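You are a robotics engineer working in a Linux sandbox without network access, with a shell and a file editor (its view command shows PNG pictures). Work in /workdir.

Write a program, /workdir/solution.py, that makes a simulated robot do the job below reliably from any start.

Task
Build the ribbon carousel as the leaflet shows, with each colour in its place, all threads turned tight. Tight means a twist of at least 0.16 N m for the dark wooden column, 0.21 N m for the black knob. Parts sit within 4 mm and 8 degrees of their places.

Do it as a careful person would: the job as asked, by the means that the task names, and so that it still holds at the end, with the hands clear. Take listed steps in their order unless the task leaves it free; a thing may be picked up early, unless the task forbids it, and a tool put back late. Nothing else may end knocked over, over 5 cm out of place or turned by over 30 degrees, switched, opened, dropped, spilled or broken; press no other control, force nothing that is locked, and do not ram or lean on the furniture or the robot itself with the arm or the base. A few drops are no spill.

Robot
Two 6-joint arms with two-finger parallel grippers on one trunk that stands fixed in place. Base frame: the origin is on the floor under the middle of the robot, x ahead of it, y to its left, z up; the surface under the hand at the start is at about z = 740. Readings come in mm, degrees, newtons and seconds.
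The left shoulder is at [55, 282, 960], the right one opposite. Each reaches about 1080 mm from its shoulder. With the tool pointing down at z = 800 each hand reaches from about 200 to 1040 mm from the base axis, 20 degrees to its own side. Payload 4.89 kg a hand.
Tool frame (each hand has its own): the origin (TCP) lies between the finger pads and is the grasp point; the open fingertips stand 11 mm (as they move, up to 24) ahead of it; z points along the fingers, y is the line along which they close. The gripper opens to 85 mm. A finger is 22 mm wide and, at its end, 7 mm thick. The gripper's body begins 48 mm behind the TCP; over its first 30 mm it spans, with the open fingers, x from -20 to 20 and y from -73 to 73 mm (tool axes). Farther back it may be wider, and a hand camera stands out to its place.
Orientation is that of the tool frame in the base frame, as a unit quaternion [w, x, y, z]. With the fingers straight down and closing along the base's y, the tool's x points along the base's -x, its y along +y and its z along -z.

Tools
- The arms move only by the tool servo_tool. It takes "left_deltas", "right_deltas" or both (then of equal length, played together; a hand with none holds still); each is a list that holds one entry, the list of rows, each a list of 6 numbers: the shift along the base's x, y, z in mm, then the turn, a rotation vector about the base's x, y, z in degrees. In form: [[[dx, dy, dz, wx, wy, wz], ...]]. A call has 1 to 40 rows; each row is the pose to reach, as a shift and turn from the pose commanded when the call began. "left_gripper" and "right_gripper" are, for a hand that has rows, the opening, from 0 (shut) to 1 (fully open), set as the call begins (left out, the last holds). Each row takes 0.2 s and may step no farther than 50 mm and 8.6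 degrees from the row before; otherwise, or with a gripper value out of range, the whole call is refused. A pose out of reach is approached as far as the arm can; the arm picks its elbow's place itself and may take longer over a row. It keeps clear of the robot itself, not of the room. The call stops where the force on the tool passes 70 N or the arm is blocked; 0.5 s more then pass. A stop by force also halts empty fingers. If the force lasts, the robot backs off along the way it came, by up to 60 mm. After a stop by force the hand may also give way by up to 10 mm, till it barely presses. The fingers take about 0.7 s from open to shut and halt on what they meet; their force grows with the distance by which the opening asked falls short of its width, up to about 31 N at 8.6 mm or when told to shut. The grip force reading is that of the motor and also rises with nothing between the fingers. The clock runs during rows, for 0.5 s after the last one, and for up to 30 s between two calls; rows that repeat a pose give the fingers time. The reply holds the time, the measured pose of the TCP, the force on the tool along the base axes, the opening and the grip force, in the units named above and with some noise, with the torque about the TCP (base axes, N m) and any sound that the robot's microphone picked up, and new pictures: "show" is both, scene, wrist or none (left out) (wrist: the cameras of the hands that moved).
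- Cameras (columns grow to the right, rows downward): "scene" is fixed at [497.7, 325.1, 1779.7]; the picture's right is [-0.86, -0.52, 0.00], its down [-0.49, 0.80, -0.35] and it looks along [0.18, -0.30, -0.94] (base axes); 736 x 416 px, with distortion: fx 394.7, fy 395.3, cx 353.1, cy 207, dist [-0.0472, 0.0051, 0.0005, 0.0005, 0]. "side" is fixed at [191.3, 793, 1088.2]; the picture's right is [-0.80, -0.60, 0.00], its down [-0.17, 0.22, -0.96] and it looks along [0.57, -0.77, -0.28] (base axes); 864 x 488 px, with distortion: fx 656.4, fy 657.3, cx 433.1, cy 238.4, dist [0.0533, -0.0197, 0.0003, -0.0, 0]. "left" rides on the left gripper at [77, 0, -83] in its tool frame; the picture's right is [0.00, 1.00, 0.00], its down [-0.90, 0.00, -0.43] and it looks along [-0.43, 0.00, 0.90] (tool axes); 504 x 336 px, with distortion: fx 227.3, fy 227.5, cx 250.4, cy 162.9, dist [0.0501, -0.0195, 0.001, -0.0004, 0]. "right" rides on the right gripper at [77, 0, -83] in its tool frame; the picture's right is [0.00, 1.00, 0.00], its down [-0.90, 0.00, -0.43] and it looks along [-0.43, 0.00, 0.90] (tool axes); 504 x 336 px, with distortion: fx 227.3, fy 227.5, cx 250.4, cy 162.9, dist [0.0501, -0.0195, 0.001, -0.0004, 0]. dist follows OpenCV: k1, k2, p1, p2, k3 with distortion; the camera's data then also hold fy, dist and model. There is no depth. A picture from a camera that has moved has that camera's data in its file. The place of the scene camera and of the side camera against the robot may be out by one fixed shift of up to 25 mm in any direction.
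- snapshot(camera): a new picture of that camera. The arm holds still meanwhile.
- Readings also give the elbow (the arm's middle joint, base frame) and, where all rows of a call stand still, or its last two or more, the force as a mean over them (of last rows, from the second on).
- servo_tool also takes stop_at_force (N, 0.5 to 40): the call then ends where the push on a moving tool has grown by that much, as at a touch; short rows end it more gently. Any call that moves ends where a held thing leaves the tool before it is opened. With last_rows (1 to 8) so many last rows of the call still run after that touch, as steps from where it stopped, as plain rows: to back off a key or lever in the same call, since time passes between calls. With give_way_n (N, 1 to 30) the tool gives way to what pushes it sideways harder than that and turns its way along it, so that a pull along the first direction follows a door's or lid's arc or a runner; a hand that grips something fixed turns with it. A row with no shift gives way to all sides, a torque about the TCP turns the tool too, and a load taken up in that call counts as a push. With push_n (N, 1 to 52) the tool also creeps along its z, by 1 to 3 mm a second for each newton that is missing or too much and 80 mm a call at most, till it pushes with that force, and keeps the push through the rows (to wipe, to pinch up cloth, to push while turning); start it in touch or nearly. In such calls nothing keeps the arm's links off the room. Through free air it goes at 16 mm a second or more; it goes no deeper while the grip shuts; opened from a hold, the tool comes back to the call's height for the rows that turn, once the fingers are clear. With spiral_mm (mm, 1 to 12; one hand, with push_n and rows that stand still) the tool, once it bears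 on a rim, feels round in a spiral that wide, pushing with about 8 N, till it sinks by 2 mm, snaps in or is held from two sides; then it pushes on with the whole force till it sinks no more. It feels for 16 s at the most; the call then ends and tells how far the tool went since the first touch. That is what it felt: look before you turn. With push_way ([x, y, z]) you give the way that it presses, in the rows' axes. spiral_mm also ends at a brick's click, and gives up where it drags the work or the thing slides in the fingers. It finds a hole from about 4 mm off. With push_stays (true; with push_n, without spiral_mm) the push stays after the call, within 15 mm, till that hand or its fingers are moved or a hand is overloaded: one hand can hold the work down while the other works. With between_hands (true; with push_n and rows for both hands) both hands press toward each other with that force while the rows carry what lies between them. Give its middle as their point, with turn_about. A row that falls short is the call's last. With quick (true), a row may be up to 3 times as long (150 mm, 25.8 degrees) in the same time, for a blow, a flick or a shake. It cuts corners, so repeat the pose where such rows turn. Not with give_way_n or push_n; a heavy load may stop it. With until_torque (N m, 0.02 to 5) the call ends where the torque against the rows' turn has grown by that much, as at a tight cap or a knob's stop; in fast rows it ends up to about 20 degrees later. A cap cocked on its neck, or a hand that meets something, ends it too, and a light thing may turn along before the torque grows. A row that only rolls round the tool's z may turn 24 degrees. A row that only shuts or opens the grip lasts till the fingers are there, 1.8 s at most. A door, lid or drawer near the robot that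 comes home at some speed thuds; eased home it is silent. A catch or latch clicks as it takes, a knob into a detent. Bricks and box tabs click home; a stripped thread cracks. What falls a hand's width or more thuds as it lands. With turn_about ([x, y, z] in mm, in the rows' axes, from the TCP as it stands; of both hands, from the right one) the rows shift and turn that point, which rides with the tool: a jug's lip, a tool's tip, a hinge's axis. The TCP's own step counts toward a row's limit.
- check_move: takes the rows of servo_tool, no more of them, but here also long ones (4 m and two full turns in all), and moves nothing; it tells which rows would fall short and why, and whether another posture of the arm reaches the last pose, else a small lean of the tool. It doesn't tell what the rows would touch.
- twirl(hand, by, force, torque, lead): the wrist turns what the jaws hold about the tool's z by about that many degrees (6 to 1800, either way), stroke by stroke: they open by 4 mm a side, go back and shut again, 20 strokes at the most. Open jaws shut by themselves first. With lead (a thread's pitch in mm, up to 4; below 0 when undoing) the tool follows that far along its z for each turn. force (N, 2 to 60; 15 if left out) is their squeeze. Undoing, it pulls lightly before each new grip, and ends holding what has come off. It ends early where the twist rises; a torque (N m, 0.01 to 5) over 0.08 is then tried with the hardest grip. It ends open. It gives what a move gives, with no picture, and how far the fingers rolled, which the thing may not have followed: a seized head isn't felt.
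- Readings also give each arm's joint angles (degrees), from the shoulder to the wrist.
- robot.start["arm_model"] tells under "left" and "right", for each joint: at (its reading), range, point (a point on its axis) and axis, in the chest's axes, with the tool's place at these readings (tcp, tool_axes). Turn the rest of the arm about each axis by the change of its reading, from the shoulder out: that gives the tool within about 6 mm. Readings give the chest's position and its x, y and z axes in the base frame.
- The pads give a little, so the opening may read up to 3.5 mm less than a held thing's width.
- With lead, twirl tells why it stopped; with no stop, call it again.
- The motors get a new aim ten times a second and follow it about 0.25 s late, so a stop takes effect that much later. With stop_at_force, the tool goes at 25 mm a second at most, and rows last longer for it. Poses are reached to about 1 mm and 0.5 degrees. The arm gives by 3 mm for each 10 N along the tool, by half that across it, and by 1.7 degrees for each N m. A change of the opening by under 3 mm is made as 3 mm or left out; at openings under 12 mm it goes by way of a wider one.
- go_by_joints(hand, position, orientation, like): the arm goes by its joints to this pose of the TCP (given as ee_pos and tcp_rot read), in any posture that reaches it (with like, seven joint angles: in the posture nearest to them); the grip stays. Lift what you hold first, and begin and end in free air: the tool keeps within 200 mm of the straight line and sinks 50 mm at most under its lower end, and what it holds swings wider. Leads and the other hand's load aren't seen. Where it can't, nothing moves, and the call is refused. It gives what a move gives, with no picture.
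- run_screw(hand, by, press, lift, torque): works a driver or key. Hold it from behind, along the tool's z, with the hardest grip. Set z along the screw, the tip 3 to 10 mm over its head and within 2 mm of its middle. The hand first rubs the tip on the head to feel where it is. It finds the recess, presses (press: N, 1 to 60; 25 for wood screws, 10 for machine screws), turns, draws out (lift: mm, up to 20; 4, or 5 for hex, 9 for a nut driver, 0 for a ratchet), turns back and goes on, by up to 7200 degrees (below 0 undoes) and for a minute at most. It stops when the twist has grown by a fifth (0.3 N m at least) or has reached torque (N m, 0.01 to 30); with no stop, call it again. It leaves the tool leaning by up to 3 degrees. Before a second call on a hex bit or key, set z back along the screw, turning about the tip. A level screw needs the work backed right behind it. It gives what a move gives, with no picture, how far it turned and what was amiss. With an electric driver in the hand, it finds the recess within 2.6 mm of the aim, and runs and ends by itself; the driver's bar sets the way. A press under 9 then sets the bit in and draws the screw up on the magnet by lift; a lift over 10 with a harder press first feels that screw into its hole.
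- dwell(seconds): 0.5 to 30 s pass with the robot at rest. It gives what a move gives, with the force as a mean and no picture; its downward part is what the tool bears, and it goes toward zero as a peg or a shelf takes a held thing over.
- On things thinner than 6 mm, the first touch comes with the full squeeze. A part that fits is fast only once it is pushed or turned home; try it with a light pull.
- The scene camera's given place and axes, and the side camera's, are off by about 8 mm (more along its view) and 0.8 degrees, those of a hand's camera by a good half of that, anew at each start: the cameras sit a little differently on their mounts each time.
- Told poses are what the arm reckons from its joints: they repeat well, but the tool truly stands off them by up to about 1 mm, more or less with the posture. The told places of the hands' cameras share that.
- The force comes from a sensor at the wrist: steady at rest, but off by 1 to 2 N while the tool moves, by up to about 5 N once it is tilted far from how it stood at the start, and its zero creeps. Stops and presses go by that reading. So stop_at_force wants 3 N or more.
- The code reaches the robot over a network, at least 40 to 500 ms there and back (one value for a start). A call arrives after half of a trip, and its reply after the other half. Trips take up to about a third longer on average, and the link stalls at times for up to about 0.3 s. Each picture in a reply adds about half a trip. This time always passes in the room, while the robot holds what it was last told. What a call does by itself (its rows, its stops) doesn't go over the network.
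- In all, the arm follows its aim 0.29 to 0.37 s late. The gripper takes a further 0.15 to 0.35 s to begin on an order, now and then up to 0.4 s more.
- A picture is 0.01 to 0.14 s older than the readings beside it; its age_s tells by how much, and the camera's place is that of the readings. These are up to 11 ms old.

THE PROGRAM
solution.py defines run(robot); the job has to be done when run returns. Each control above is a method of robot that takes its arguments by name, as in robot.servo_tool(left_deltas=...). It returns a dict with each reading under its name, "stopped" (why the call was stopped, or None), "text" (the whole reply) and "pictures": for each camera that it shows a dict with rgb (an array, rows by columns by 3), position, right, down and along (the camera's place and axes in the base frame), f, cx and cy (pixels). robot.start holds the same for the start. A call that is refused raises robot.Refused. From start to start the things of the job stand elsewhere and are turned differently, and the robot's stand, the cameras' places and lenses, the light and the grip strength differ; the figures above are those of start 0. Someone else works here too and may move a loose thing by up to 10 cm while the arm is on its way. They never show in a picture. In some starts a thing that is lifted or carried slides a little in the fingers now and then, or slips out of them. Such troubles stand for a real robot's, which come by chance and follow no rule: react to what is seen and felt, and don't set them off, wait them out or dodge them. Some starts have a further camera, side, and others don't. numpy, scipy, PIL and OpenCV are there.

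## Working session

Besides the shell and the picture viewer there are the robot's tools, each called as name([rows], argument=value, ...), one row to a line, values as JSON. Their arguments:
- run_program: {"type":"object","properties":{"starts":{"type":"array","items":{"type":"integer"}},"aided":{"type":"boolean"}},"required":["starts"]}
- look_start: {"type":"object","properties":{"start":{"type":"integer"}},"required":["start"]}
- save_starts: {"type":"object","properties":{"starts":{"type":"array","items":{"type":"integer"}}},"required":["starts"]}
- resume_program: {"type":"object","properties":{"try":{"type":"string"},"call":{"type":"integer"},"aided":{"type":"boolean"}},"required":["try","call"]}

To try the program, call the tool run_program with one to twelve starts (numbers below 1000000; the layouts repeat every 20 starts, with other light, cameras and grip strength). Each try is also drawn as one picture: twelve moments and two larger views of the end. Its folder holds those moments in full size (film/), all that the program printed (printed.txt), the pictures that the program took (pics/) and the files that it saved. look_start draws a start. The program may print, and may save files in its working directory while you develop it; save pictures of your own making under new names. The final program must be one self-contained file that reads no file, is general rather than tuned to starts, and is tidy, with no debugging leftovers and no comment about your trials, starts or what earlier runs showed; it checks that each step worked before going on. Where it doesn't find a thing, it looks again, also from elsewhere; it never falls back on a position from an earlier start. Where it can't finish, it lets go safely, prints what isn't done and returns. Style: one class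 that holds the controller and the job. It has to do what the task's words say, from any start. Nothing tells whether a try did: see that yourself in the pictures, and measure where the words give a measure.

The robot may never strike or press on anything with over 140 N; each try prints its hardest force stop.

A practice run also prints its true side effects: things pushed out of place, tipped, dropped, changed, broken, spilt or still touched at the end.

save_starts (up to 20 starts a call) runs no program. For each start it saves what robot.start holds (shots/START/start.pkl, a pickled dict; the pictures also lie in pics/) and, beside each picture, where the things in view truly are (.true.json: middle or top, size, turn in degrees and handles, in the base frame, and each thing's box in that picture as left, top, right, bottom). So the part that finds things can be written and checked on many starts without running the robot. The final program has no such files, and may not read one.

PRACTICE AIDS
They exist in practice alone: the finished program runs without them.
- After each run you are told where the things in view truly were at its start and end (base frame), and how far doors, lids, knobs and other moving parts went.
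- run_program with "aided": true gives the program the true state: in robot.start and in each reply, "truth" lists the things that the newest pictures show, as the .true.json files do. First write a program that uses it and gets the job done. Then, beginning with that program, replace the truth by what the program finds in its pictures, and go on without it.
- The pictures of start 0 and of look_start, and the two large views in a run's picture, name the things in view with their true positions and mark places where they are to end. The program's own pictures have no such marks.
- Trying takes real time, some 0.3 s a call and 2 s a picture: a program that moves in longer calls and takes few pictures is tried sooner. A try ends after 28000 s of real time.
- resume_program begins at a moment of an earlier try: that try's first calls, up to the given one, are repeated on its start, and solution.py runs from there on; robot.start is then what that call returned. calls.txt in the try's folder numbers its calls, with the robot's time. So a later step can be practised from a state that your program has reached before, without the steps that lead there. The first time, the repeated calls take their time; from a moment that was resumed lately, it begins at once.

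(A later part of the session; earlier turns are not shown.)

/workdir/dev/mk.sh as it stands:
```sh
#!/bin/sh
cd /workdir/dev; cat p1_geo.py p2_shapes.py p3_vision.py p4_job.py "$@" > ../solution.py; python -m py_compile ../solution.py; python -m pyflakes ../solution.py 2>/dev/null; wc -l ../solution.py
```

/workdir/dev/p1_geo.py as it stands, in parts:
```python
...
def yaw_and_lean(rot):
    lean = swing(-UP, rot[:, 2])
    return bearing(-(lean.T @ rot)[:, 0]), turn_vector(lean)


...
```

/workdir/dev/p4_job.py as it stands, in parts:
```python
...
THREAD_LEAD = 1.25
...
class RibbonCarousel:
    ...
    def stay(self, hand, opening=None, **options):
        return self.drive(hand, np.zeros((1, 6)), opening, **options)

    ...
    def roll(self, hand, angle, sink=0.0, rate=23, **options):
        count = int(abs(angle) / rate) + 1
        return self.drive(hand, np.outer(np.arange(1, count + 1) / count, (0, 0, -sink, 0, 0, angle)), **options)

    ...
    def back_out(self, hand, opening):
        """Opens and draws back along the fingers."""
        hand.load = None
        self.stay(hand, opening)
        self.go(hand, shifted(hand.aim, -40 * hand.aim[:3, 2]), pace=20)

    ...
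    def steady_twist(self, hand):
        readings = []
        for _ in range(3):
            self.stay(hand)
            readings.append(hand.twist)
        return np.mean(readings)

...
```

run_program(starts=[164,165,166,167,168,169,170,171,172,173,174,175])

```text
start 164: the program ran to its end; ended at 1264 s after 615 calls; force stops 0; side effects: none; picture: runs/025_start164/film.png
truly, at the start (base frame, mm): carousel foot middle [651.0, 14.0, 758.0], turned 34.0 degrees; wooden spindle middle [587.0, -342.0, 807.0], turned -91.0 degrees; wooden spindle middle [662.0, -343.0, 807.0], turned -91.0 degrees; wooden spindle middle [737.0, -344.0, 807.0], turned -91.0 degrees; purple ribbon spool middle [623.0, 272.0, 767.0], turned -22.0 degrees; yellow ribbon spool middle [807.0, 422.0, 765.0], turned -13.0 degrees; red ribbon spool middle [701.0, 289.0, 761.0], turned -88.0 degrees; teal ribbon spool middle [574.0, 481.0, 760.0], turned 72.0 degrees; pink ribbon spool middle [657.0, 462.0, 756.0], turned 137.0 degrees; blue ribbon spool middle [698.0, 371.0, 761.0], turned -88.0 degrees; orange ribbon spool middle [769.0, 349.0, 760.0], turned -179.0 degrees; green ribbon spool middle [529.0, 312.0, 755.0], turned 98.0 degrees; three-armed cover middle [798.0, -220.0, 760.0], turned -91.0 degrees; dark wooden column middle [649.0, -262.0, 808.0], turned -91.0 degrees; black knob middle [798.0, -321.0, 758.0], turned 129.0 degrees; ribbon spool board middle [698.0, 371.0, 743.0], turned -88.0 degrees
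truly, at the end (base frame, mm): carousel foot middle [651.0, 14.0, 758.0], turned 33.0 degrees; wooden spindle middle [705.0, 18.0, 821.0], turned -88.0 degrees; wooden spindle middle [622.0, 59.0, 821.0], turned -103.0 degrees; wooden spindle middle [627.0, -34.0, 821.0], turned -73.0 degrees; purple ribbon spool middle [622.0, 59.0, 797.0], turned -31.0 degrees; yellow ribbon spool middle [622.0, 59.0, 837.0], turned -26.0 degrees; red ribbon spool middle [627.0, -34.0, 791.0], turned -68.0 degrees; teal ribbon spool middle [628.0, -35.0, 820.0], turned 107.0 degrees; pink ribbon spool middle [627.0, -34.0, 844.0], turned 155.0 degrees; blue ribbon spool middle [705.0, 17.0, 791.0], turned -84.0 degrees; orange ribbon spool middle [705.0, 17.0, 820.0], turned -175.0 degrees; green ribbon spool middle [705.0, 17.0, 844.0], turned 102.0 degrees; three-armed cover middle [645.0, 2.0, 869.0], turned 154.0 degrees; dark wooden column middle [651.0, 14.0, 823.0], turned -88.0 degrees; black knob middle [651.0, 14.0, 886.0], turned 127.0 degrees; closet door middle [577.0, -666.0, 1056.0], slid to 880.0 (shut 0.0, open 880.0)
truly, parts that move: closet door slides from 0 (shut) to 880 (open) mm: 880 at the start, 880 to 880 on the way, 880 at the end
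The carousel is built.

start 165: the program ran to its end; ended at 1124 s after 639 calls; force stops 0; side effects: none; picture: runs/025_start165/film.png
truly, at the start (base frame, mm): carousel foot middle [651.0, 91.0, 758.0], turned -59.0 degrees; wooden spindle middle [539.0, -307.0, 807.0], turned -84.0 degrees; wooden spindle middle [613.0, -299.0, 807.0], turned -84.0 degrees; wooden spindle middle [688.0, -291.0, 807.0], turned -84.0 degrees; purple ribbon spool middle [533.0, 350.0, 767.0], turned 94.0 degrees; yellow ribbon spool middle [766.0, 500.0, 765.0], turned -84.0 degrees; red ribbon spool middle [679.0, 325.0, 761.0], turned -84.0 degrees; teal ribbon spool middle [500.0, 493.0, 760.0], turned -173.0 degrees; pink ribbon spool middle [628.0, 429.0, 756.0], turned -83.0 degrees; blue ribbon spool middle [707.0, 420.0, 761.0], turned 106.0 degrees; orange ribbon spool middle [747.0, 356.0, 760.0], turned 104.0 degrees; green ribbon spool middle [609.0, 322.0, 756.0], turned 142.0 degrees; three-armed cover middle [734.0, -161.0, 760.0], turned -84.0 degrees; dark wooden column middle [590.0, -221.0, 808.0], turned -84.0 degrees; black knob middle [529.0, -226.0, 758.0], turned 147.0 degrees; carousel parts board middle [649.0, -205.0, 751.0], turned -84.0 degrees
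truly, at the end (base frame, mm): carousel foot middle [651.0, 91.0, 758.0], turned -60.0 degrees; wooden spindle middle [604.0, 118.0, 821.0], turned -81.0 degrees; wooden spindle middle [651.0, 37.0, 821.0], turned -93.0 degrees; wooden spindle middle [698.0, 118.0, 821.0], turned -93.0 degrees; purple ribbon spool middle [698.0, 117.0, 797.0], turned 95.0 degrees; yellow ribbon spool middle [698.0, 117.0, 837.0], turned -83.0 degrees; red ribbon spool middle [604.0, 119.0, 791.0], turned -83.0 degrees; teal ribbon spool middle [605.0, 118.0, 820.0], turned -172.0 degrees; pink ribbon spool middle [605.0, 118.0, 844.0], turned -83.0 degrees; blue ribbon spool middle [650.0, 37.0, 791.0], turned 149.0 degrees; orange ribbon spool middle [650.0, 37.0, 820.0], turned 150.0 degrees; green ribbon spool middle [650.0, 36.0, 844.0], turned 90.0 degrees; three-armed cover middle [650.0, 77.0, 869.0], turned 179.0 degrees; dark wooden column middle [651.0, 91.0, 823.0], turned -84.0 degrees; black knob middle [651.0, 91.0, 886.0], turned 133.0 degrees; closet door middle [527.0, -616.0, 1056.0], slid to 880.0 (shut 0.0, open 880.0)
truly, parts that move: closet door slides from 0 (shut) to 880 (open) mm: 880 at the start, 880 to 880 on the way, 880 at the end
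The carousel is built.

start 166: the program ran to its end; ended at 1110 s after 579 calls; force stops 0; side effects: none; picture: runs/025_start166/film.png
truly, at the start (base frame, mm): carousel foot middle [791.0, -35.0, 758.0], turned -1.0 degrees; wooden spindle middle [622.0, -423.0, 807.0], turned -101.0 degrees; wooden spindle middle [695.0, -437.0, 807.0], turned -101.0 degrees; wooden spindle middle [769.0, -452.0, 807.0], turned -101.0 degrees; purple ribbon spool middle [926.0, 334.0, 766.0], turned -82.0 degrees; yellow ribbon spool middle [831.0, 325.0, 765.0], turned 14.0 degrees; red ribbon spool middle [711.0, 203.0, 761.0], turned 87.0 degrees; teal ribbon spool middle [683.0, 397.0, 759.0], turned 180.0 degrees; pink ribbon spool middle [755.0, 347.0, 756.0], turned -90.0 degrees; blue ribbon spool middle [755.0, 265.0, 761.0], turned -90.0 degrees; orange ribbon spool middle [840.0, 243.0, 760.0], turned 54.0 degrees; green ribbon spool middle [592.0, 136.0, 755.0], turned 70.0 degrees; three-armed cover middle [851.0, -341.0, 760.0], turned -101.0 degrees; dark wooden column middle [696.0, -356.0, 808.0], turned -101.0 degrees; black knob middle [717.0, -231.0, 758.0], turned 177.0 degrees; carousel parts board middle [757.0, -358.0, 751.0], turned -101.0 degrees
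truly, at the end (base frame, mm): carousel foot middle [791.0, -35.0, 758.0], turned -1.0 degrees; wooden spindle middle [744.0, -62.0, 821.0], turned -101.0 degrees; wooden spindle middle [791.0, 18.0, 821.0], turned -105.0 degrees; wooden spindle middle [837.0, -63.0, 821.0], turned -101.0 degrees; purple ribbon spool middle [791.0, 18.0, 797.0], turned -123.0 degrees; yellow ribbon spool middle [792.0, 18.0, 837.0], turned -31.0 degrees; red ribbon spool middle [744.0, -63.0, 791.0], turned 86.0 degrees; teal ribbon spool middle [744.0, -63.0, 820.0], turned 135.0 degrees; pink ribbon spool middle [745.0, -63.0, 844.0], turned -90.0 degrees; blue ribbon spool middle [838.0, -63.0, 791.0], turned -105.0 degrees; orange ribbon spool middle [838.0, -63.0, 820.0], turned 38.0 degrees; green ribbon spool middle [838.0, -63.0, 844.0], turned 72.0 degrees; three-armed cover middle [803.0, -43.0, 869.0], turned -120.0 degrees; dark wooden column middle [791.0, -35.0, 823.0], turned -102.0 degrees; black knob middle [791.0, -35.0, 886.0], turned 172.0 degrees; carousel parts board middle [757.0, -358.0, 751.0], turned -101.0 degrees
The carousel is built.

start 167: the program ran to its end; ended at 1485 s after 658 calls; force stops 0; side effects: none; picture: runs/025_start167/film.png
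truly, at the start (base frame, mm): carousel foot middle [712.0, -48.0, 758.0], turned 22.0 degrees; wooden spindle middle [534.0, -406.0, 807.0], turned -88.0 degrees; wooden spindle middle [609.0, -403.0, 807.0], turned -88.0 degrees; wooden spindle middle [684.0, -400.0, 807.0], turned -88.0 degrees; purple ribbon spool middle [570.0, 307.0, 767.0], turned -21.0 degrees; yellow ribbon spool middle [755.0, 408.0, 765.0], turned -86.0 degrees; red ribbon spool middle [684.0, 244.0, 761.0], turned 154.0 degrees; teal ribbon spool middle [477.0, 380.0, 758.0], turned 75.0 degrees; pink ribbon spool middle [662.0, 414.0, 756.0], turned -132.0 degrees; blue ribbon spool middle [662.0, 337.0, 761.0], turned -91.0 degrees; orange ribbon spool middle [766.0, 268.0, 760.0], turned 11.0 degrees; green ribbon spool middle [586.0, 205.0, 756.0], turned -106.0 degrees; three-armed cover middle [738.0, -273.0, 760.0], turned -88.0 degrees; dark wooden column middle [591.0, -324.0, 808.0], turned -88.0 degrees; black knob middle [464.0, -451.0, 756.0], turned -59.0 degrees; carousel parts board middle [650.0, -311.0, 751.0], turned -88.0 degrees
truly, at the end (base frame, mm): carousel foot middle [712.0, -48.0, 758.0], turned 22.0 degrees; wooden spindle middle [678.0, -90.0, 821.0], turned -81.0 degrees; wooden spindle middle [765.0, -56.0, 821.0], turned -77.0 degrees; wooden spindle middle [692.0, 2.0, 821.0], turned -65.0 degrees; purple ribbon spool middle [691.0, 2.0, 797.0], turned -42.0 degrees; yellow ribbon spool middle [693.0, 2.0, 837.0], turned -110.0 degrees; red ribbon spool middle [678.0, -90.0, 791.0], turned 176.0 degrees; teal ribbon spool middle [678.0, -90.0, 820.0], turned -8.0 degrees; pink ribbon spool middle [678.0, -90.0, 844.0], turned -126.0 degrees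; blue ribbon spool middle [764.0, -55.0, 791.0], turned -120.0 degrees; orange ribbon spool middle [765.0, -56.0, 820.0], turned 17.0 degrees; green ribbon spool middle [765.0, -56.0, 844.0], turned -99.0 degrees; three-armed cover middle [725.0, -50.0, 869.0], turned -98.0 degrees; dark wooden column middle [712.0, -48.0, 823.0], turned -65.0 degrees; black knob middle [712.0, -48.0, 886.0], turned 94.0 degrees; closet door middle [527.0, -716.0, 1056.0], slid to 880.0 (shut 0.0, open 880.0)
truly, parts that move: closet door slides from 0 (shut) to 880 (open) mm: 880 at the start, 880 to 880 on the way, 880 at the end
Trouble: the dark wooden column left the fingers.
The carousel is built.

start 168: the program ran to its end; ended at 1425 s after 627 calls; force stops 0; side effects: none; picture: runs/025_start168/film.png
truly, at the start (base frame, mm): carousel foot middle [776.0, 83.0, 758.0], turned -93.0 degrees; wooden spindle middle [639.0, -288.0, 807.0], turned -92.0 degrees; wooden spindle middle [714.0, -290.0, 807.0], turned -92.0 degrees; wooden spindle middle [789.0, -293.0, 807.0], turned -92.0 degrees; purple ribbon spool middle [647.0, 374.0, 767.0], turned 59.0 degrees; yellow ribbon spool middle [840.0, 505.0, 765.0], turned -97.0 degrees; red ribbon spool middle [739.0, 327.0, 761.0], turned -98.0 degrees; teal ribbon spool middle [656.0, 474.0, 760.0], turned -79.0 degrees; pink ribbon spool middle [735.0, 508.0, 756.0], turned -61.0 degrees; blue ribbon spool middle [746.0, 413.0, 761.0], turned -88.0 degrees; orange ribbon spool middle [828.0, 389.0, 760.0], turned -24.0 degrees; green ribbon spool middle [651.0, 278.0, 755.0], turned -122.0 degrees; three-armed cover middle [851.0, -169.0, 760.0], turned -92.0 degrees; dark wooden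 column middle [701.0, -210.0, 808.0], turned -92.0 degrees; black knob middle [853.0, -302.0, 758.0], turned 26.0 degrees; carousel parts board middle [762.0, -202.0, 751.0], turned -92.0 degrees
truly, at the end (base frame, mm): carousel foot middle [776.0, 83.0, 758.0], turned -93.0 degrees; wooden spindle middle [830.0, 79.0, 821.0], turned -95.0 degrees; wooden spindle middle [752.0, 131.0, 821.0], turned -95.0 degrees; wooden spindle middle [746.0, 38.0, 821.0], turned -80.0 degrees; purple ribbon spool middle [830.0, 78.0, 797.0], turned 55.0 degrees; yellow ribbon spool middle [829.0, 79.0, 837.0], turned -101.0 degrees; red ribbon spool middle [752.0, 131.0, 791.0], turned -106.0 degrees; teal ribbon spool middle [753.0, 131.0, 820.0], turned -98.0 degrees; pink ribbon spool middle [752.0, 130.0, 844.0], turned -80.0 degrees; blue ribbon spool middle [745.0, 38.0, 791.0], turned -77.0 degrees; orange ribbon spool middle [745.0, 37.0, 820.0], turned -13.0 degrees; green ribbon spool middle [746.0, 38.0, 844.0], turned -111.0 degrees; three-armed cover middle [770.0, 95.0, 869.0], turned 25.0 degrees; dark wooden column middle [776.0, 83.0, 823.0], turned -95.0 degrees; black knob middle [776.0, 83.0, 886.0], turned 15.0 degrees; closet door middle [627.0, -616.0, 1056.0], slid to 880.0 (shut 0.0, open 880.0)
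truly, parts that move: closet door slides from 0 (shut) to 880 (open) mm: 880 at the start, 880 to 880 on the way, 880 at the end
Trouble: the red spool has moved.
The carousel is built.

start 169: the program ran to its end; ended at 1121 s after 616 calls; force stops 0; side effects: none; picture: runs/025_start169/film.png
truly, at the start (base frame, mm): carousel foot middle [553.0, 93.0, 758.0], turned 16.0 degrees; wooden spindle middle [506.0, -314.0, 807.0], turned -78.0 degrees; wooden spindle middle [579.0, -299.0, 807.0], turned -78.0 degrees; wooden spindle middle [653.0, -283.0, 807.0], turned -78.0 degrees; purple ribbon spool middle [463.0, 492.0, 767.0], turned -105.0 degrees; yellow ribbon spool middle [710.0, 521.0, 765.0], turned -94.0 degrees; red ribbon spool middle [605.0, 333.0, 761.0], turned -90.0 degrees; teal ribbon spool middle [430.0, 416.0, 758.0], turned 164.0 degrees; pink ribbon spool middle [710.0, 326.0, 756.0], turned -3.0 degrees; blue ribbon spool middle [605.0, 415.0, 761.0], turned -90.0 degrees; orange ribbon spool middle [706.0, 452.0, 760.0], turned -176.0 degrees; green ribbon spool middle [461.0, 326.0, 756.0], turned 83.0 degrees; three-armed cover middle [684.0, -149.0, 760.0], turned -78.0 degrees; dark wooden column middle [548.0, -224.0, 808.0], turned -78.0 degrees; black knob middle [475.0, -244.0, 758.0], turned 155.0 degrees; ribbon spool board middle [605.0, 415.0, 743.0], turned -90.0 degrees
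truly, at the end (base frame, mm): carousel foot middle [554.0, 95.0, 758.0], turned 16.0 degrees; wooden spindle middle [606.0, 81.0, 821.0], turned -77.0 degrees; wooden spindle middle [516.0, 56.0, 821.0], turned -78.0 degrees; wooden spindle middle [540.0, 147.0, 821.0], turned -65.0 degrees; purple ribbon spool middle [540.0, 147.0, 797.0], turned -135.0 degrees; yellow ribbon spool middle [541.0, 146.0, 837.0], turned -124.0 degrees; red ribbon spool middle [517.0, 56.0, 791.0], turned -90.0 degrees; teal ribbon spool middle [517.0, 56.0, 820.0], turned 45.0 degrees; pink ribbon spool middle [517.0, 56.0, 844.0], turned -3.0 degrees; blue ribbon spool middle [607.0, 82.0, 791.0], turned -90.0 degrees; orange ribbon spool middle [606.0, 81.0, 820.0], turned 139.0 degrees; green ribbon spool middle [607.0, 81.0, 844.0], turned 84.0 degrees; three-armed cover middle [567.0, 91.0, 869.0], turned -106.0 degrees; dark wooden column middle [554.0, 95.0, 823.0], turned -78.0 degrees; black knob middle [554.0, 95.0, 886.0], turned 150.0 degrees; closet door middle [477.0, -616.0, 1056.0], slid to 880.0 (shut 0.0, open 880.0)
truly, parts that move: closet door slides from 0 (shut) to 880 (open) mm: 880 at the start, 880 to 880 on the way, 880 at the end
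The carousel is built.

start 170: the program ran to its end; ended at 1134 s after 599 calls; force stops 0; side effects: none; picture: runs/025_start170/film.png
truly, at the start (base frame, mm): carousel foot middle [733.0, -63.0, 758.0], turned 16.0 degrees; wooden spindle middle [535.0, -405.0, 807.0], turned -90.0 degrees; wooden spindle middle [610.0, -405.0, 807.0], turned -90.0 degrees; wooden spindle middle [685.0, -405.0, 807.0], turned -90.0 degrees; purple ribbon spool middle [717.0, 452.0, 765.0], turned -96.0 degrees; yellow ribbon spool middle [761.0, 238.0, 765.0], turned 84.0 degrees; red ribbon spool middle [655.0, 233.0, 761.0], turned -90.0 degrees; teal ribbon spool middle [493.0, 362.0, 760.0], turned 172.0 degrees; pink ribbon spool middle [636.0, 403.0, 756.0], turned -117.0 degrees; blue ribbon spool middle [618.0, 315.0, 761.0], turned -11.0 degrees; orange ribbon spool middle [722.0, 317.0, 760.0], turned 22.0 degrees; green ribbon spool middle [505.0, 193.0, 756.0], turned 123.0 degrees; three-armed cover middle [744.0, -280.0, 760.0], turned -90.0 degrees; dark wooden column middle [595.0, -325.0, 808.0], turned -90.0 degrees; black knob middle [623.0, -247.0, 758.0], turned 97.0 degrees; ribbon spool board middle [655.0, 315.0, 743.0], turned -90.0 degrees
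truly, at the end (base frame, mm): carousel foot middle [732.0, -63.0, 758.0], turned 16.0 degrees; wooden spindle middle [695.0, -102.0, 821.0], turned -89.0 degrees; wooden spindle middle [785.0, -76.0, 821.0], turned -89.0 degrees; wooden spindle middle [717.0, -12.0, 821.0], turned -72.0 degrees; purple ribbon spool middle [718.0, -11.0, 797.0], turned -154.0 degrees; yellow ribbon spool middle [717.0, -12.0, 837.0], turned 55.0 degrees; red ribbon spool middle [696.0, -103.0, 791.0], turned -74.0 degrees; teal ribbon spool middle [696.0, -103.0, 820.0], turned 174.0 degrees; pink ribbon spool middle [695.0, -102.0, 844.0], turned -115.0 degrees; blue ribbon spool middle [785.0, -76.0, 791.0], turned -7.0 degrees; orange ribbon spool middle [785.0, -77.0, 820.0], turned 23.0 degrees; green ribbon spool middle [784.0, -76.0, 844.0], turned 124.0 degrees; three-armed cover middle [746.0, -66.0, 869.0], turned -103.0 degrees; dark wooden column middle [732.0, -63.0, 823.0], turned -89.0 degrees; black knob middle [732.0, -63.0, 886.0], turned 94.0 degrees; closet door middle [527.0, -716.0, 1056.0], slid to 880.0 (shut 0.0, open 880.0)
truly, parts that move: closet door slides from 0 (shut) to 880 (open) mm: 880 at the start, 880 to 880 on the way, 880 at the end
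Trouble: the blue spool has moved.
The carousel is built.

start 171: the program ran to its end; ended at 1217 s after 618 calls; force stops 0; side effects: none; picture: runs/025_start171/film.png
truly, at the start (base frame, mm): carousel foot middle [678.0, 82.0, 758.0], turned -110.0 degrees; wooden spindle middle [585.0, -305.0, 807.0], turned -90.0 degrees; wooden spindle middle [660.0, -305.0, 807.0], turned -90.0 degrees; wooden spindle middle [735.0, -305.0, 807.0], turned -90.0 degrees; purple ribbon spool middle [565.0, 328.0, 767.0], turned -39.0 degrees; yellow ribbon spool middle [745.0, 511.0, 765.0], turned 28.0 degrees; red ribbon spool middle [664.0, 335.0, 761.0], turned -168.0 degrees; teal ribbon spool middle [572.0, 531.0, 760.0], turned 7.0 degrees; pink ribbon spool middle [803.0, 345.0, 756.0], turned 52.0 degrees; blue ribbon spool middle [716.0, 418.0, 761.0], turned -141.0 degrees; orange ribbon spool middle [788.0, 433.0, 760.0], turned 179.0 degrees; green ribbon spool middle [654.0, 532.0, 756.0], turned 31.0 degrees; three-armed cover middle [794.0, -180.0, 760.0], turned -90.0 degrees; dark wooden column middle [645.0, -225.0, 808.0], turned -90.0 degrees; black knob middle [576.0, -64.0, 755.0], turned -167.0 degrees; ribbon spool board middle [701.0, 418.0, 743.0], turned -92.0 degrees
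truly, at the end (base frame, mm): carousel foot middle [678.0, 82.0, 758.0], turned -110.0 degrees; wooden spindle middle [635.0, 49.0, 821.0], turned -99.0 degrees; wooden spindle middle [671.0, 136.0, 821.0], turned -76.0 degrees; wooden spindle middle [727.0, 61.0, 821.0], turned -99.0 degrees; purple ribbon spool middle [728.0, 63.0, 798.0], turned -47.0 degrees; yellow ribbon spool middle [727.0, 61.0, 838.0], turned 22.0 degrees; red ribbon spool middle [669.0, 135.0, 792.0], turned 146.0 degrees; teal ribbon spool middle [670.0, 135.0, 820.0], turned -17.0 degrees; pink ribbon spool middle [671.0, 135.0, 844.0], turned 21.0 degrees; blue ribbon spool middle [637.0, 48.0, 792.0], turned -129.0 degrees; orange ribbon spool middle [635.0, 49.0, 821.0], turned -171.0 degrees; green ribbon spool middle [634.0, 50.0, 845.0], turned 25.0 degrees; three-armed cover middle [676.0, 96.0, 869.0], turned 4.0 degrees; dark wooden column middle [678.0, 82.0, 823.0], turned -95.0 degrees; black knob middle [678.0, 82.0, 886.0], turned 84.0 degrees; closet door middle [577.0, -616.0, 1056.0], slid to 880.0 (shut 0.0, open 880.0)
truly, parts that move: closet door slides from 0 (shut) to 880 (open) mm: 880 at the start, 880 to 880 on the way, 880 at the end
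Trouble: the cover has not stayed in its place.
Not done: cover.

start 172: the program ran to its end; ended at 1200 s after 646 calls; force stops 0; side effects: none; picture: runs/025_start172/film.png
truly, at the start (base frame, mm): carousel foot middle [615.0, 48.0, 758.0], turned -175.0 degrees; wooden spindle middle [522.0, -299.0, 807.0], turned -91.0 degrees; wooden spindle middle [597.0, -300.0, 807.0], turned -91.0 degrees; wooden spindle middle [672.0, -302.0, 807.0], turned -91.0 degrees; purple ribbon spool middle [584.0, 433.0, 767.0], turned -95.0 degrees; yellow ribbon spool middle [764.0, 510.0, 765.0], turned -123.0 degrees; red ribbon spool middle [607.0, 329.0, 761.0], turned 140.0 degrees; teal ribbon spool middle [544.0, 533.0, 760.0], turned 2.0 degrees; pink ribbon spool middle [652.0, 483.0, 756.0], turned -177.0 degrees; blue ribbon spool middle [655.0, 415.0, 761.0], turned -90.0 degrees; orange ribbon spool middle [730.0, 361.0, 760.0], turned 47.0 degrees; green ribbon spool middle [509.0, 335.0, 756.0], turned -86.0 degrees; three-armed cover middle [733.0, -178.0, 760.0], turned -91.0 degrees; dark wooden column middle [584.0, -220.0, 808.0], turned -91.0 degrees; black knob middle [567.0, -169.0, 758.0], turned 43.0 degrees; carousel parts board middle [644.0, -211.0, 751.0], turned -91.0 degrees
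truly, at the end (base frame, mm): carousel foot middle [614.0, 48.0, 758.0], turned -175.0 degrees; wooden spindle middle [659.0, 79.0, 821.0], turned -102.0 degrees; wooden spindle middle [565.0, 71.0, 821.0], turned -95.0 degrees; wooden spindle middle [619.0, -5.0, 821.0], turned -96.0 degrees; purple ribbon spool middle [618.0, -6.0, 797.0], turned -136.0 degrees; yellow ribbon spool middle [618.0, -5.0, 837.0], turned -164.0 degrees; red ribbon spool middle [659.0, 80.0, 791.0], turned 139.0 degrees; teal ribbon spool middle [659.0, 79.0, 820.0], turned 7.0 degrees; pink ribbon spool middle [659.0, 79.0, 844.0], turned -172.0 degrees; blue ribbon spool middle [566.0, 71.0, 791.0], turned -39.0 degrees; orange ribbon spool middle [566.0, 72.0, 820.0], turned 51.0 degrees; green ribbon spool middle [566.0, 72.0, 844.0], turned -81.0 degrees; three-armed cover middle [625.0, 56.0, 869.0], turned -55.0 degrees; dark wooden column middle [614.0, 48.0, 823.0], turned -91.0 degrees; black knob middle [614.0, 48.0, 886.0], turned 44.0 degrees; closet door middle [527.0, -616.0, 1056.0], slid to 880.0 (shut 0.0, open 880.0)
truly, parts that move: closet door slides from 0 (shut) to 880 (open) mm: 880 at the start, 880 to 880 on the way, 880 at the end
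Trouble: the cover left the fingers.
The carousel is built.

start 173: the program ran to its end; ended at 1115 s after 593 calls; force stops 0; side effects: none; picture: runs/025_start173/film.png
truly, at the start (base frame, mm): carousel foot middle [664.0, 100.0, 758.0], turned -174.0 degrees; wooden spindle middle [582.0, -271.0, 807.0], turned -95.0 degrees; wooden spindle middle [657.0, -278.0, 807.0], turned -95.0 degrees; wooden spindle middle [732.0, -285.0, 807.0], turned -95.0 degrees; purple ribbon spool middle [543.0, 487.0, 767.0], turned -81.0 degrees; yellow ribbon spool middle [786.0, 494.0, 765.0], turned 101.0 degrees; red ribbon spool middle [665.0, 329.0, 761.0], turned 95.0 degrees; teal ribbon spool middle [626.0, 536.0, 760.0], turned -10.0 degrees; pink ribbon spool middle [705.0, 497.0, 756.0], turned -90.0 degrees; blue ribbon spool middle [669.0, 410.0, 761.0], turned 141.0 degrees; orange ribbon spool middle [817.0, 362.0, 760.0], turned 180.0 degrees; green ribbon spool middle [535.0, 285.0, 755.0], turned 140.0 degrees; three-armed cover middle [802.0, -167.0, 760.0], turned -95.0 degrees; dark wooden column middle [650.0, -197.0, 808.0], turned -95.0 degrees; black knob middle [555.0, -95.0, 758.0], turned 144.0 degrees; ribbon spool board middle [705.0, 415.0, 743.0], turned -90.0 degrees
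truly, at the end (base frame, mm): carousel foot middle [664.0, 99.0, 758.0], turned -175.0 degrees; wooden spindle middle [615.0, 121.0, 821.0], turned -91.0 degrees; wooden spindle middle [669.0, 45.0, 821.0], turned -91.0 degrees; wooden spindle middle [709.0, 130.0, 821.0], turned -92.0 degrees; purple ribbon spool middle [670.0, 45.0, 797.0], turned -119.0 degrees; yellow ribbon spool middle [670.0, 45.0, 837.0], turned 61.0 degrees; red ribbon spool middle [709.0, 130.0, 791.0], turned 101.0 degrees; teal ribbon spool middle [709.0, 130.0, 820.0], turned -5.0 degrees; pink ribbon spool middle [709.0, 130.0, 844.0], turned -85.0 degrees; blue ribbon spool middle [616.0, 122.0, 791.0], turned 142.0 degrees; orange ribbon spool middle [616.0, 122.0, 820.0], turned -175.0 degrees; green ribbon spool middle [616.0, 122.0, 844.0], turned 145.0 degrees; three-armed cover middle [675.0, 107.0, 869.0], turned -55.0 degrees; dark wooden column middle [664.0, 99.0, 823.0], turned -91.0 degrees; black knob middle [664.0, 99.0, 886.0], turned 136.0 degrees; closet door middle [577.0, -616.0, 1056.0], slid to 880.0 (shut 0.0, open 880.0)
truly, parts that move: closet door slides from 0 (shut) to 880 (open) mm: 880 at the start, 880 to 880 on the way, 880 at the end
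The carousel is built.

start 174: the program ran to its end; ended at 1214 s after 600 calls; force stops 0; side effects: none; picture: runs/025_start174/film.png
truly, at the start (base frame, mm): carousel foot middle [601.0, 81.0, 758.0], turned -41.0 degrees; wooden spindle middle [539.0, -279.0, 807.0], turned -91.0 degrees; wooden spindle middle [614.0, -281.0, 807.0], turned -91.0 degrees; wooden spindle middle [689.0, -283.0, 807.0], turned -91.0 degrees; purple ribbon spool middle [491.0, 457.0, 767.0], turned 20.0 degrees; yellow ribbon spool middle [742.0, 338.0, 765.0], turned 77.0 degrees; red ribbon spool middle [655.0, 333.0, 761.0], turned -90.0 degrees; teal ribbon spool middle [719.0, 548.0, 759.0], turned -96.0 degrees; pink ribbon spool middle [621.0, 486.0, 756.0], turned -54.0 degrees; blue ribbon spool middle [655.0, 415.0, 761.0], turned -90.0 degrees; orange ribbon spool middle [727.0, 473.0, 760.0], turned -147.0 degrees; green ribbon spool middle [534.0, 285.0, 755.0], turned 115.0 degrees; three-armed cover middle [751.0, -159.0, 760.0], turned -91.0 degrees; dark wooden column middle [601.0, -201.0, 808.0], turned -91.0 degrees; black knob middle [628.0, -102.0, 758.0], turned -5.0 degrees; carousel parts board middle [661.0, -192.0, 751.0], turned -91.0 degrees
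truly, at the end (base frame, mm): carousel foot middle [601.0, 81.0, 758.0], turned -42.0 degrees; wooden spindle middle [548.0, 91.0, 821.0], turned -88.0 degrees; wooden spindle middle [618.0, 30.0, 821.0], turned -73.0 degrees; wooden spindle middle [637.0, 121.0, 821.0], turned -87.0 degrees; purple ribbon spool middle [637.0, 121.0, 797.0], turned 22.0 degrees; yellow ribbon spool middle [637.0, 121.0, 837.0], turned 81.0 degrees; red ribbon spool middle [549.0, 91.0, 791.0], turned -87.0 degrees; teal ribbon spool middle [549.0, 91.0, 820.0], turned -123.0 degrees; pink ribbon spool middle [548.0, 91.0, 844.0], turned -51.0 degrees; blue ribbon spool middle [619.0, 29.0, 791.0], turned -131.0 degrees; orange ribbon spool middle [619.0, 30.0, 820.0], turned -174.0 degrees; green ribbon spool middle [619.0, 29.0, 844.0], turned 88.0 degrees; three-armed cover middle [588.0, 84.0, 869.0], turned 79.0 degrees; dark wooden column middle [601.0, 81.0, 823.0], turned -88.0 degrees; black knob middle [601.0, 81.0, 886.0], turned -16.0 degrees; closet door middle [527.0, -616.0, 1056.0], slid to 880.0 (shut 0.0, open 880.0)
truly, parts that move: closet door slides from 0 (shut) to 880 (open) mm: 880 at the start, 880 to 880 on the way, 880 at the end
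The carousel is built.

start 175: the program ran to its end; ended at 1367 s after 622 calls; force stops 0; side effects: none; picture: runs/025_start175/film.png
truly, at the start (base frame, mm): carousel foot middle [574.0, 104.0, 758.0], turned 53.0 degrees; wooden spindle middle [485.0, -305.0, 807.0], turned -90.0 degrees; wooden spindle middle [560.0, -305.0, 807.0], turned -90.0 degrees; wooden spindle middle [635.0, -305.0, 807.0], turned -90.0 degrees; purple ribbon spool middle [515.0, 407.0, 767.0], turned -80.0 degrees; yellow ribbon spool middle [715.0, 507.0, 765.0], turned -49.0 degrees; red ribbon spool middle [605.0, 333.0, 761.0], turned -90.0 degrees; teal ribbon spool middle [429.0, 317.0, 758.0], turned 71.0 degrees; pink ribbon spool middle [564.0, 503.0, 756.0], turned 82.0 degrees; blue ribbon spool middle [605.0, 415.0, 761.0], turned -90.0 degrees; orange ribbon spool middle [708.0, 383.0, 760.0], turned -169.0 degrees; green ribbon spool middle [500.0, 333.0, 756.0], turned -90.0 degrees; three-armed cover middle [694.0, -180.0, 760.0], turned -90.0 degrees; dark wooden column middle [545.0, -225.0, 808.0], turned -90.0 degrees; black knob middle [717.0, -270.0, 758.0], turned 5.0 degrees; ribbon spool board middle [605.0, 415.0, 743.0], turned -90.0 degrees
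truly, at the end (base frame, mm): carousel foot middle [574.0, 104.0, 758.0], turned 53.0 degrees; wooden spindle middle [623.0, 125.0, 821.0], turned -97.0 degrees; wooden spindle middle [567.0, 50.0, 821.0], turned -97.0 degrees; wooden spindle middle [531.0, 136.0, 821.0], turned -97.0 degrees; purple ribbon spool middle [531.0, 136.0, 797.0], turned -84.0 degrees; yellow ribbon spool middle [531.0, 136.0, 837.0], turned -57.0 degrees; red ribbon spool middle [567.0, 51.0, 791.0], turned -51.0 degrees; teal ribbon spool middle [567.0, 50.0, 820.0], turned -10.0 degrees; pink ribbon spool middle [566.0, 50.0, 844.0], turned 120.0 degrees; blue ribbon spool middle [623.0, 124.0, 791.0], turned -98.0 degrees; orange ribbon spool middle [624.0, 125.0, 820.0], turned -161.0 degrees; green ribbon spool middle [623.0, 124.0, 844.0], turned -83.0 degrees; three-armed cover middle [587.0, 108.0, 869.0], turned -68.0 degrees; dark wooden column middle [574.0, 104.0, 823.0], turned -97.0 degrees; black knob middle [574.0, 104.0, 886.0], turned -20.0 degrees; closet door middle [477.0, -616.0, 1056.0], slid to 880.0 (shut 0.0, open 880.0)
truly, parts that move: closet door slides from 0 (shut) to 880 (open) mm: 880 at the start, 880 to 880 on the way, 880 at the end
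The carousel is built.
```

```bash
cd /workdir; sed -n '62,140p' runs/025_start171/calls.txt | awk '{printf "%s:%.1f ", $1, $2-p; p=$2}'; echo; tail -62 runs/025_start171/calls.txt | awk '{printf "%s:%.1f ", $1, $2-p; p=$2}'
```

```text
62:140.1 63:1.6 64:1.4 65:1.3 66:1.0 67:1.7 68:1.0 69:4.5 70:2.1 71:1.0 72:2.0 73:1.0 74:1.0 75:1.0 76:1.6 77:7.8 78:1.4 79:3.2 80:1.6 81:7.4 82:1.4 83:3.2 84:1.6 85:7.8 86:1.4 87:3.2 88:1.4 89:9.0 90:1.4 91:3.2 92:1.6 93:7.4 94:1.4 95:3.2 96:1.5 97:4.3 98:1.0 99:1.0 100:1.0 101:1.4 102:1.1 103:1.0 104:1.0 105:1.2 106:1.0 107:0.9 108:1.0 109:1.0 110:1.0 111:1.0 112:1.0 113:1.0 114:0.9 115:1.0 116:1.0 117:1.0 118:1.0 119:1.0 120:1.0 121:1.0 122:1.0 123:1.0 124:1.0 125:1.0 126:1.0 127:1.0 128:1.0 129:1.0 130:1.0 131:1.0 132:0.9 133:1.9 134:1.4 135:1.0 136:1.6 137:1.0 138:3.0 139:1.0 140:1.6 
557:1076.1 558:3.1 559:2.2 560:7.4 561:1.4 562:3.2 563:1.6 564:8.6 565:1.4 566:3.2 567:2.2 568:9.4 569:1.4 570:3.1 571:1.6 572:9.8 573:1.4 574:3.2 575:2.0 576:9.4 577:1.3 578:3.2 579:1.6 580:10.2 581:1.4 582:3.2 583:1.4 584:3.0 585:1.0 586:1.0 587:1.0 588:1.4 589:1.0 590:1.0 591:1.0 592:1.1 593:1.0 594:1.0 595:1.0 596:1.0 597:1.0 598:1.0 599:0.9 600:1.1 601:1.0 602:1.0 603:1.0 604:1.0 605:1.1 606:1.0 607:1.0 608:1.8 609:1.2 610:1.6 611:1.0 612:1.2 613:1.0 614:1.4 615:1.0 616:1.6 617:1.0 618:3.8 
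```

```bash
cd /workdir/dev; cat > p9_x.py <<'E'

class X(RibbonCarousel):
    def __init__(s, robot):
        s.robot = robot
        s.left, s.right = s.hands = [Record(name=n, side=d, load=None, held=None, white=None) for n, d in (('left', 1), ('right', -1))]
        s.read(robot.start)
        for h in s.hands: h.aim = h.tool
    def read(s, r):
        super().read(r); s.r = r
def run(robot):
    x = X(robot); h = x.right; out = []
    for i in range(20):
        t = []
        for k in range(3):
            x.stay(h, **(dict(show='wrist') if k == 2 else {})); t.append(round(100 * h.twist))
        d = {t['name']: t for t in x.r['truth']}
        out.append('%.0f c%.0f f%.0f %s F%.0f' % (yaw_and_lean(h.tool[:3, :3])[0], d['dark wooden column']['yaw'], d.get('carousel foot', {}).get('yaw', 999), t, x.r['right_force'][2]))
        x.roll(h, -2, 0, 3)
    print('grip', x.r['right_finger_force'], ' | '.join(out))
    x.back_out(h, 36.5)
E
sh mk.sh p9_x.py
```

```text
1403 ../solution.py
```

resume_program(try="025_start171", call=121, aided=true)

```text
start 171: the program ran to its end; ended at 346 s after 82 calls; force stops 0; side effects: none; picture: runs/026_start171/film.png
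truly, at the start (base frame, mm): carousel foot middle [678.0, 82.0, 758.0], turned -110.0 degrees; wooden spindle middle [585.0, -305.0, 807.0], turned -90.0 degrees; wooden spindle middle [660.0, -305.0, 807.0], turned -90.0 degrees; wooden spindle middle [735.0, -305.0, 807.0], turned -90.0 degrees; purple ribbon spool middle [565.0, 328.0, 767.0], turned -39.0 degrees; yellow ribbon spool middle [745.0, 511.0, 765.0], turned 28.0 degrees; red ribbon spool middle [664.0, 335.0, 761.0], turned -168.0 degrees; teal ribbon spool middle [572.0, 531.0, 760.0], turned 7.0 degrees; pink ribbon spool middle [803.0, 345.0, 756.0], turned 52.0 degrees; blue ribbon spool middle [716.0, 418.0, 761.0], turned -141.0 degrees; orange ribbon spool middle [788.0, 433.0, 760.0], turned 179.0 degrees; green ribbon spool middle [654.0, 532.0, 756.0], turned 31.0 degrees; three-armed cover middle [794.0, -180.0, 760.0], turned -90.0 degrees; dark wooden column middle [645.0, -225.0, 808.0], turned -90.0 degrees; black knob middle [576.0, -64.0, 755.0], turned -167.0 degrees; ribbon spool board middle [701.0, 418.0, 743.0], turned -92.0 degrees
truly, at the end (base frame, mm): carousel foot middle [678.0, 82.0, 758.0], turned -110.0 degrees; wooden spindle middle [585.0, -305.0, 807.0], turned -90.0 degrees; wooden spindle middle [660.0, -305.0, 807.0], turned -90.0 degrees; wooden spindle middle [735.0, -305.0, 807.0], turned -90.0 degrees; purple ribbon spool middle [565.0, 328.0, 767.0], turned -39.0 degrees; yellow ribbon spool middle [745.0, 511.0, 765.0], turned 28.0 degrees; red ribbon spool middle [664.0, 335.0, 761.0], turned -168.0 degrees; teal ribbon spool middle [572.0, 531.0, 760.0], turned 7.0 degrees; pink ribbon spool middle [803.0, 345.0, 756.0], turned 52.0 degrees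; blue ribbon spool middle [716.0, 418.0, 761.0], turned -141.0 degrees; orange ribbon spool middle [788.0, 433.0, 760.0], turned 179.0 degrees; green ribbon spool middle [654.0, 532.0, 756.0], turned 31.0 degrees; three-armed cover middle [794.0, -180.0, 760.0], turned -90.0 degrees; dark wooden column middle [678.0, 82.0, 823.0], turned -96.0 degrees; black knob middle [576.0, -64.0, 755.0], turned -167.0 degrees; ribbon spool board middle [701.0, 418.0, 743.0], turned -92.0 degrees
truly, parts that move: closet door slides from 0 (shut) to 880 (open) mm: 880 at the start, 880 to 880 on the way, 880 at the end
grip 40.1 -13 c-95 f-110 [24, 20, 19] F4 | -15 c-96 f-110 [32, 33, 27] F5 | -17 c-96 f-110 [40, 35, 37] F4 | -19 c-96 f-110 [52, 52, 50] F4 | -21 c-96 f-110 [57, 53, 49] F4 | -23 c-96 f-110 [48, 51, 42] F5 | -25 c-96 f-110 [48, 45, 44] F5 | -27 c-96 f-110 [44, 46, 41] F5 | -29 c-96 f-110 [39, 41, 39] F4 | -31 c-96 f-110 [33, 34, 35] F4 | -33 c-96 f-110 [32, 32, 28] F4 | -35 c-96 f-110 [26, 25, 23] F4 | -37 c-96 f-110 [31, 26, 33] F5 | -39 c-96 f-110 [43, 40, 33] F4 | -41 c-96 f-110 [45, 50, 39] F4 | -42 c-96 f-110 [50, 57, 55] F4 | -45 c-96 f-110 [57, 54, 53] F5 | -47 c-96 f-110 [50, 47, 48] F3 | -49 c-96 f-110 [43, 40, 41] F3 | -51 c-96 f-110 [42, 38, 44] F2
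```

```bash
cd /workdir/dev; cat > p9_x.py <<'E'

RATE = 8
class X(RibbonCarousel):
    def __init__(s, robot):
        s.robot = robot
        s.left, s.right = s.hands = [Record(name=n, side=d, load=None, held=None, white=None) for n, d in (('left', 1), ('right', -1))]
        s.read(robot.start)
        for h in s.hands: h.aim = h.tool
        s.out = []
    def read(s, r):
        super().read(r); s.r = r
    def st(s):
        h = s.right; t = []
        for k in range(3):
            s.stay(h, **(dict(show='wrist') if k == 2 else {})); t.append(h.twist)
        d = {t['name']: t for t in s.r['truth']}; y = lambda n: d.get(n, {}).get('yaw', 999)
        s.out.append('%.0f k%.0f col%.0f cov%.0f f%.0f T%.2f' % (yaw_and_lean(h.tool[:3, :3])[0], y('black knob'), y('dark wooden column'), y('three-armed cover'), y('carousel foot'), np.mean(t)))
        return np.mean(t)
def run(robot):
    x = X(robot); h = x.right; x.st()
    angle = min(260, 39 * RATE)
    x.roll(h, -angle, angle / 360 * THREAD_LEAD, RATE, until_torque=0.1)
    for i in range(12):
        t = x.st()
        if t > 0.31: break
        x.roll(h, -np.clip((0.305 - t) / 0.022, 2, 6), 0.4 * (i < 5), 3)
    x.stay(h, 42.5); x.st()
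    print(' | '.join(x.out))
    x.back_out(h, 42.5)
E
sh mk.sh p9_x.py
```

```text
1412 ../solution.py
```

resume_program(try="025_start171", call=583, aided=true)

```text
start 171: the program ran to its end; ended at 1210 s after 29 calls; force stops 0; side effects: none; picture: runs/027_start171/film.png
truly, at the start (base frame, mm): carousel foot middle [678.0, 82.0, 758.0], turned -110.0 degrees; wooden spindle middle [585.0, -305.0, 807.0], turned -90.0 degrees; wooden spindle middle [660.0, -305.0, 807.0], turned -90.0 degrees; wooden spindle middle [735.0, -305.0, 807.0], turned -90.0 degrees; purple ribbon spool middle [565.0, 328.0, 767.0], turned -39.0 degrees; yellow ribbon spool middle [745.0, 511.0, 765.0], turned 28.0 degrees; red ribbon spool middle [664.0, 335.0, 761.0], turned -168.0 degrees; teal ribbon spool middle [572.0, 531.0, 760.0], turned 7.0 degrees; pink ribbon spool middle [803.0, 345.0, 756.0], turned 52.0 degrees; blue ribbon spool middle [716.0, 418.0, 761.0], turned -141.0 degrees; orange ribbon spool middle [788.0, 433.0, 760.0], turned 179.0 degrees; green ribbon spool middle [654.0, 532.0, 756.0], turned 31.0 degrees; three-armed cover middle [794.0, -180.0, 760.0], turned -90.0 degrees; dark wooden column middle [645.0, -225.0, 808.0], turned -90.0 degrees; black knob middle [576.0, -64.0, 755.0], turned -167.0 degrees; ribbon spool board middle [701.0, 418.0, 743.0], turned -92.0 degrees
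truly, at the end (base frame, mm): carousel foot middle [678.0, 82.0, 758.0], turned -110.0 degrees; wooden spindle middle [637.0, 48.0, 821.0], turned -91.0 degrees; wooden spindle middle [670.0, 135.0, 821.0], turned -80.0 degrees; wooden spindle middle [729.0, 64.0, 821.0], turned -95.0 degrees; purple ribbon spool middle [729.0, 64.0, 797.0], turned -47.0 degrees; yellow ribbon spool middle [730.0, 64.0, 837.0], turned 22.0 degrees; red ribbon spool middle [670.0, 136.0, 791.0], turned 144.0 degrees; teal ribbon spool middle [670.0, 136.0, 820.0], turned -28.0 degrees; pink ribbon spool middle [671.0, 135.0, 844.0], turned 16.0 degrees; blue ribbon spool middle [638.0, 48.0, 791.0], turned -129.0 degrees; orange ribbon spool middle [638.0, 48.0, 820.0], turned -171.0 degrees; green ribbon spool middle [637.0, 49.0, 844.0], turned 26.0 degrees; three-armed cover middle [676.0, 95.0, 869.0], turned 10.0 degrees; dark wooden column middle [678.0, 82.0, 823.0], turned -96.0 degrees; black knob middle [678.0, 82.0, 886.0], turned 120.0 degrees; ribbon spool board middle [701.0, 418.0, 743.0], turned -92.0 degrees
truly, parts that move: closet door slides from 0 (shut) to 880 (open) mm: 880 at the start, 880 to 880 on the way, 880 at the end
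130 k-146 col-96 cov10 f-110 T0.01 | 50 k134 col-96 cov10 f-110 T-0.09 | 44 k128 col-96 cov10 f-110 T0.20 | 40 k123 col-96 cov10 f-110 T0.27 | 38 k122 col-96 cov9 f-110 T0.29 | 36 k120 col-96 cov9 f-110 T0.32 | 36 k120 col-96 cov10 f-110 T0.00
```

```bash
cd /workdir/dev; head -8 ../runs/027_start171/calls.txt | tr '\n' ' '; sed -n '583,585p' ../runs/025_start171/calls.txt | tr '\n' ' '; python - <<'E'
s=open('p9_x.py').read()
s=s[:s.index('def run(robot):')]+'''def run(robot):
    x = X(robot); h = x.right
    x.roll(h, -260, 260 / 360 * THREAD_LEAD, RATE, until_torque=0.1)
    for i in range(12):
        t = x.steady_twist(h); x.out.append('%.0f T%.2f' % (yaw_and_lean(h.tool[:3, :3])[0], t))
        if t > 0.31 or i == 5: break
        x.roll(h, -np.clip((0.305 - t) / 0.022, 2, 6), 0.4 * (i < 5), 3)
    x.st(); x.back_out(h, 42.5); x.st()
    print(' | '.join(x.out))
'''
open('p9_x.py','w').write(s)
E
sh mk.sh p9_x.py
```

```text
1 2.4 s servo_tool 2 3.9 s servo_tool 3 4.9 s servo_tool 4 6.6 s servo_tool 5 7.6 s servo_tool 6 9.2 s servo_tool 7 10.1 s servo_tool 8 12.7 s servo_tool 583 1174.0 s servo_tool 584 1177.0 s servo_tool 585 1178.0 s servo_tool 1410 ../solution.py
```

resume_program(try="025_start171", call=583, aided=true)

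```text
start 171: the program ran to its end; ended at 1209 s after 28 calls; force stops 0; side effects: none; picture: runs/028_start171/film.png
truly, at the start (base frame, mm): carousel foot middle [678.0, 82.0, 758.0], turned -110.0 degrees; wooden spindle middle [585.0, -305.0, 807.0], turned -90.0 degrees; wooden spindle middle [660.0, -305.0, 807.0], turned -90.0 degrees; wooden spindle middle [735.0, -305.0, 807.0], turned -90.0 degrees; purple ribbon spool middle [565.0, 328.0, 767.0], turned -39.0 degrees; yellow ribbon spool middle [745.0, 511.0, 765.0], turned 28.0 degrees; red ribbon spool middle [664.0, 335.0, 761.0], turned -168.0 degrees; teal ribbon spool middle [572.0, 531.0, 760.0], turned 7.0 degrees; pink ribbon spool middle [803.0, 345.0, 756.0], turned 52.0 degrees; blue ribbon spool middle [716.0, 418.0, 761.0], turned -141.0 degrees; orange ribbon spool middle [788.0, 433.0, 760.0], turned 179.0 degrees; green ribbon spool middle [654.0, 532.0, 756.0], turned 31.0 degrees; three-armed cover middle [794.0, -180.0, 760.0], turned -90.0 degrees; dark wooden column middle [645.0, -225.0, 808.0], turned -90.0 degrees; black knob middle [576.0, -64.0, 755.0], turned -167.0 degrees; ribbon spool board middle [701.0, 418.0, 743.0], turned -92.0 degrees
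truly, at the end (base frame, mm): carousel foot middle [678.0, 82.0, 758.0], turned -110.0 degrees; wooden spindle middle [637.0, 48.0, 821.0], turned -91.0 degrees; wooden spindle middle [670.0, 135.0, 821.0], turned -80.0 degrees; wooden spindle middle [729.0, 64.0, 821.0], turned -95.0 degrees; purple ribbon spool middle [729.0, 64.0, 797.0], turned -47.0 degrees; yellow ribbon spool middle [730.0, 64.0, 837.0], turned 22.0 degrees; red ribbon spool middle [670.0, 136.0, 791.0], turned 144.0 degrees; teal ribbon spool middle [670.0, 136.0, 820.0], turned -28.0 degrees; pink ribbon spool middle [671.0, 135.0, 844.0], turned 16.0 degrees; blue ribbon spool middle [638.0, 48.0, 791.0], turned -129.0 degrees; orange ribbon spool middle [638.0, 48.0, 820.0], turned -171.0 degrees; green ribbon spool middle [637.0, 49.0, 844.0], turned 26.0 degrees; three-armed cover middle [676.0, 95.0, 869.0], turned 9.0 degrees; dark wooden column middle [678.0, 82.0, 823.0], turned -96.0 degrees; black knob middle [678.0, 82.0, 886.0], turned 120.0 degrees; ribbon spool board middle [701.0, 418.0, 743.0], turned -92.0 degrees
52 T-0.08 | 46 T0.17 | 40 T0.26 | 38 T0.30 | 36 T0.31 | 36 k120 col-96 cov9 f-110 T0.21 | 36 k120 col-96 cov9 f-110 T-0.02
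```

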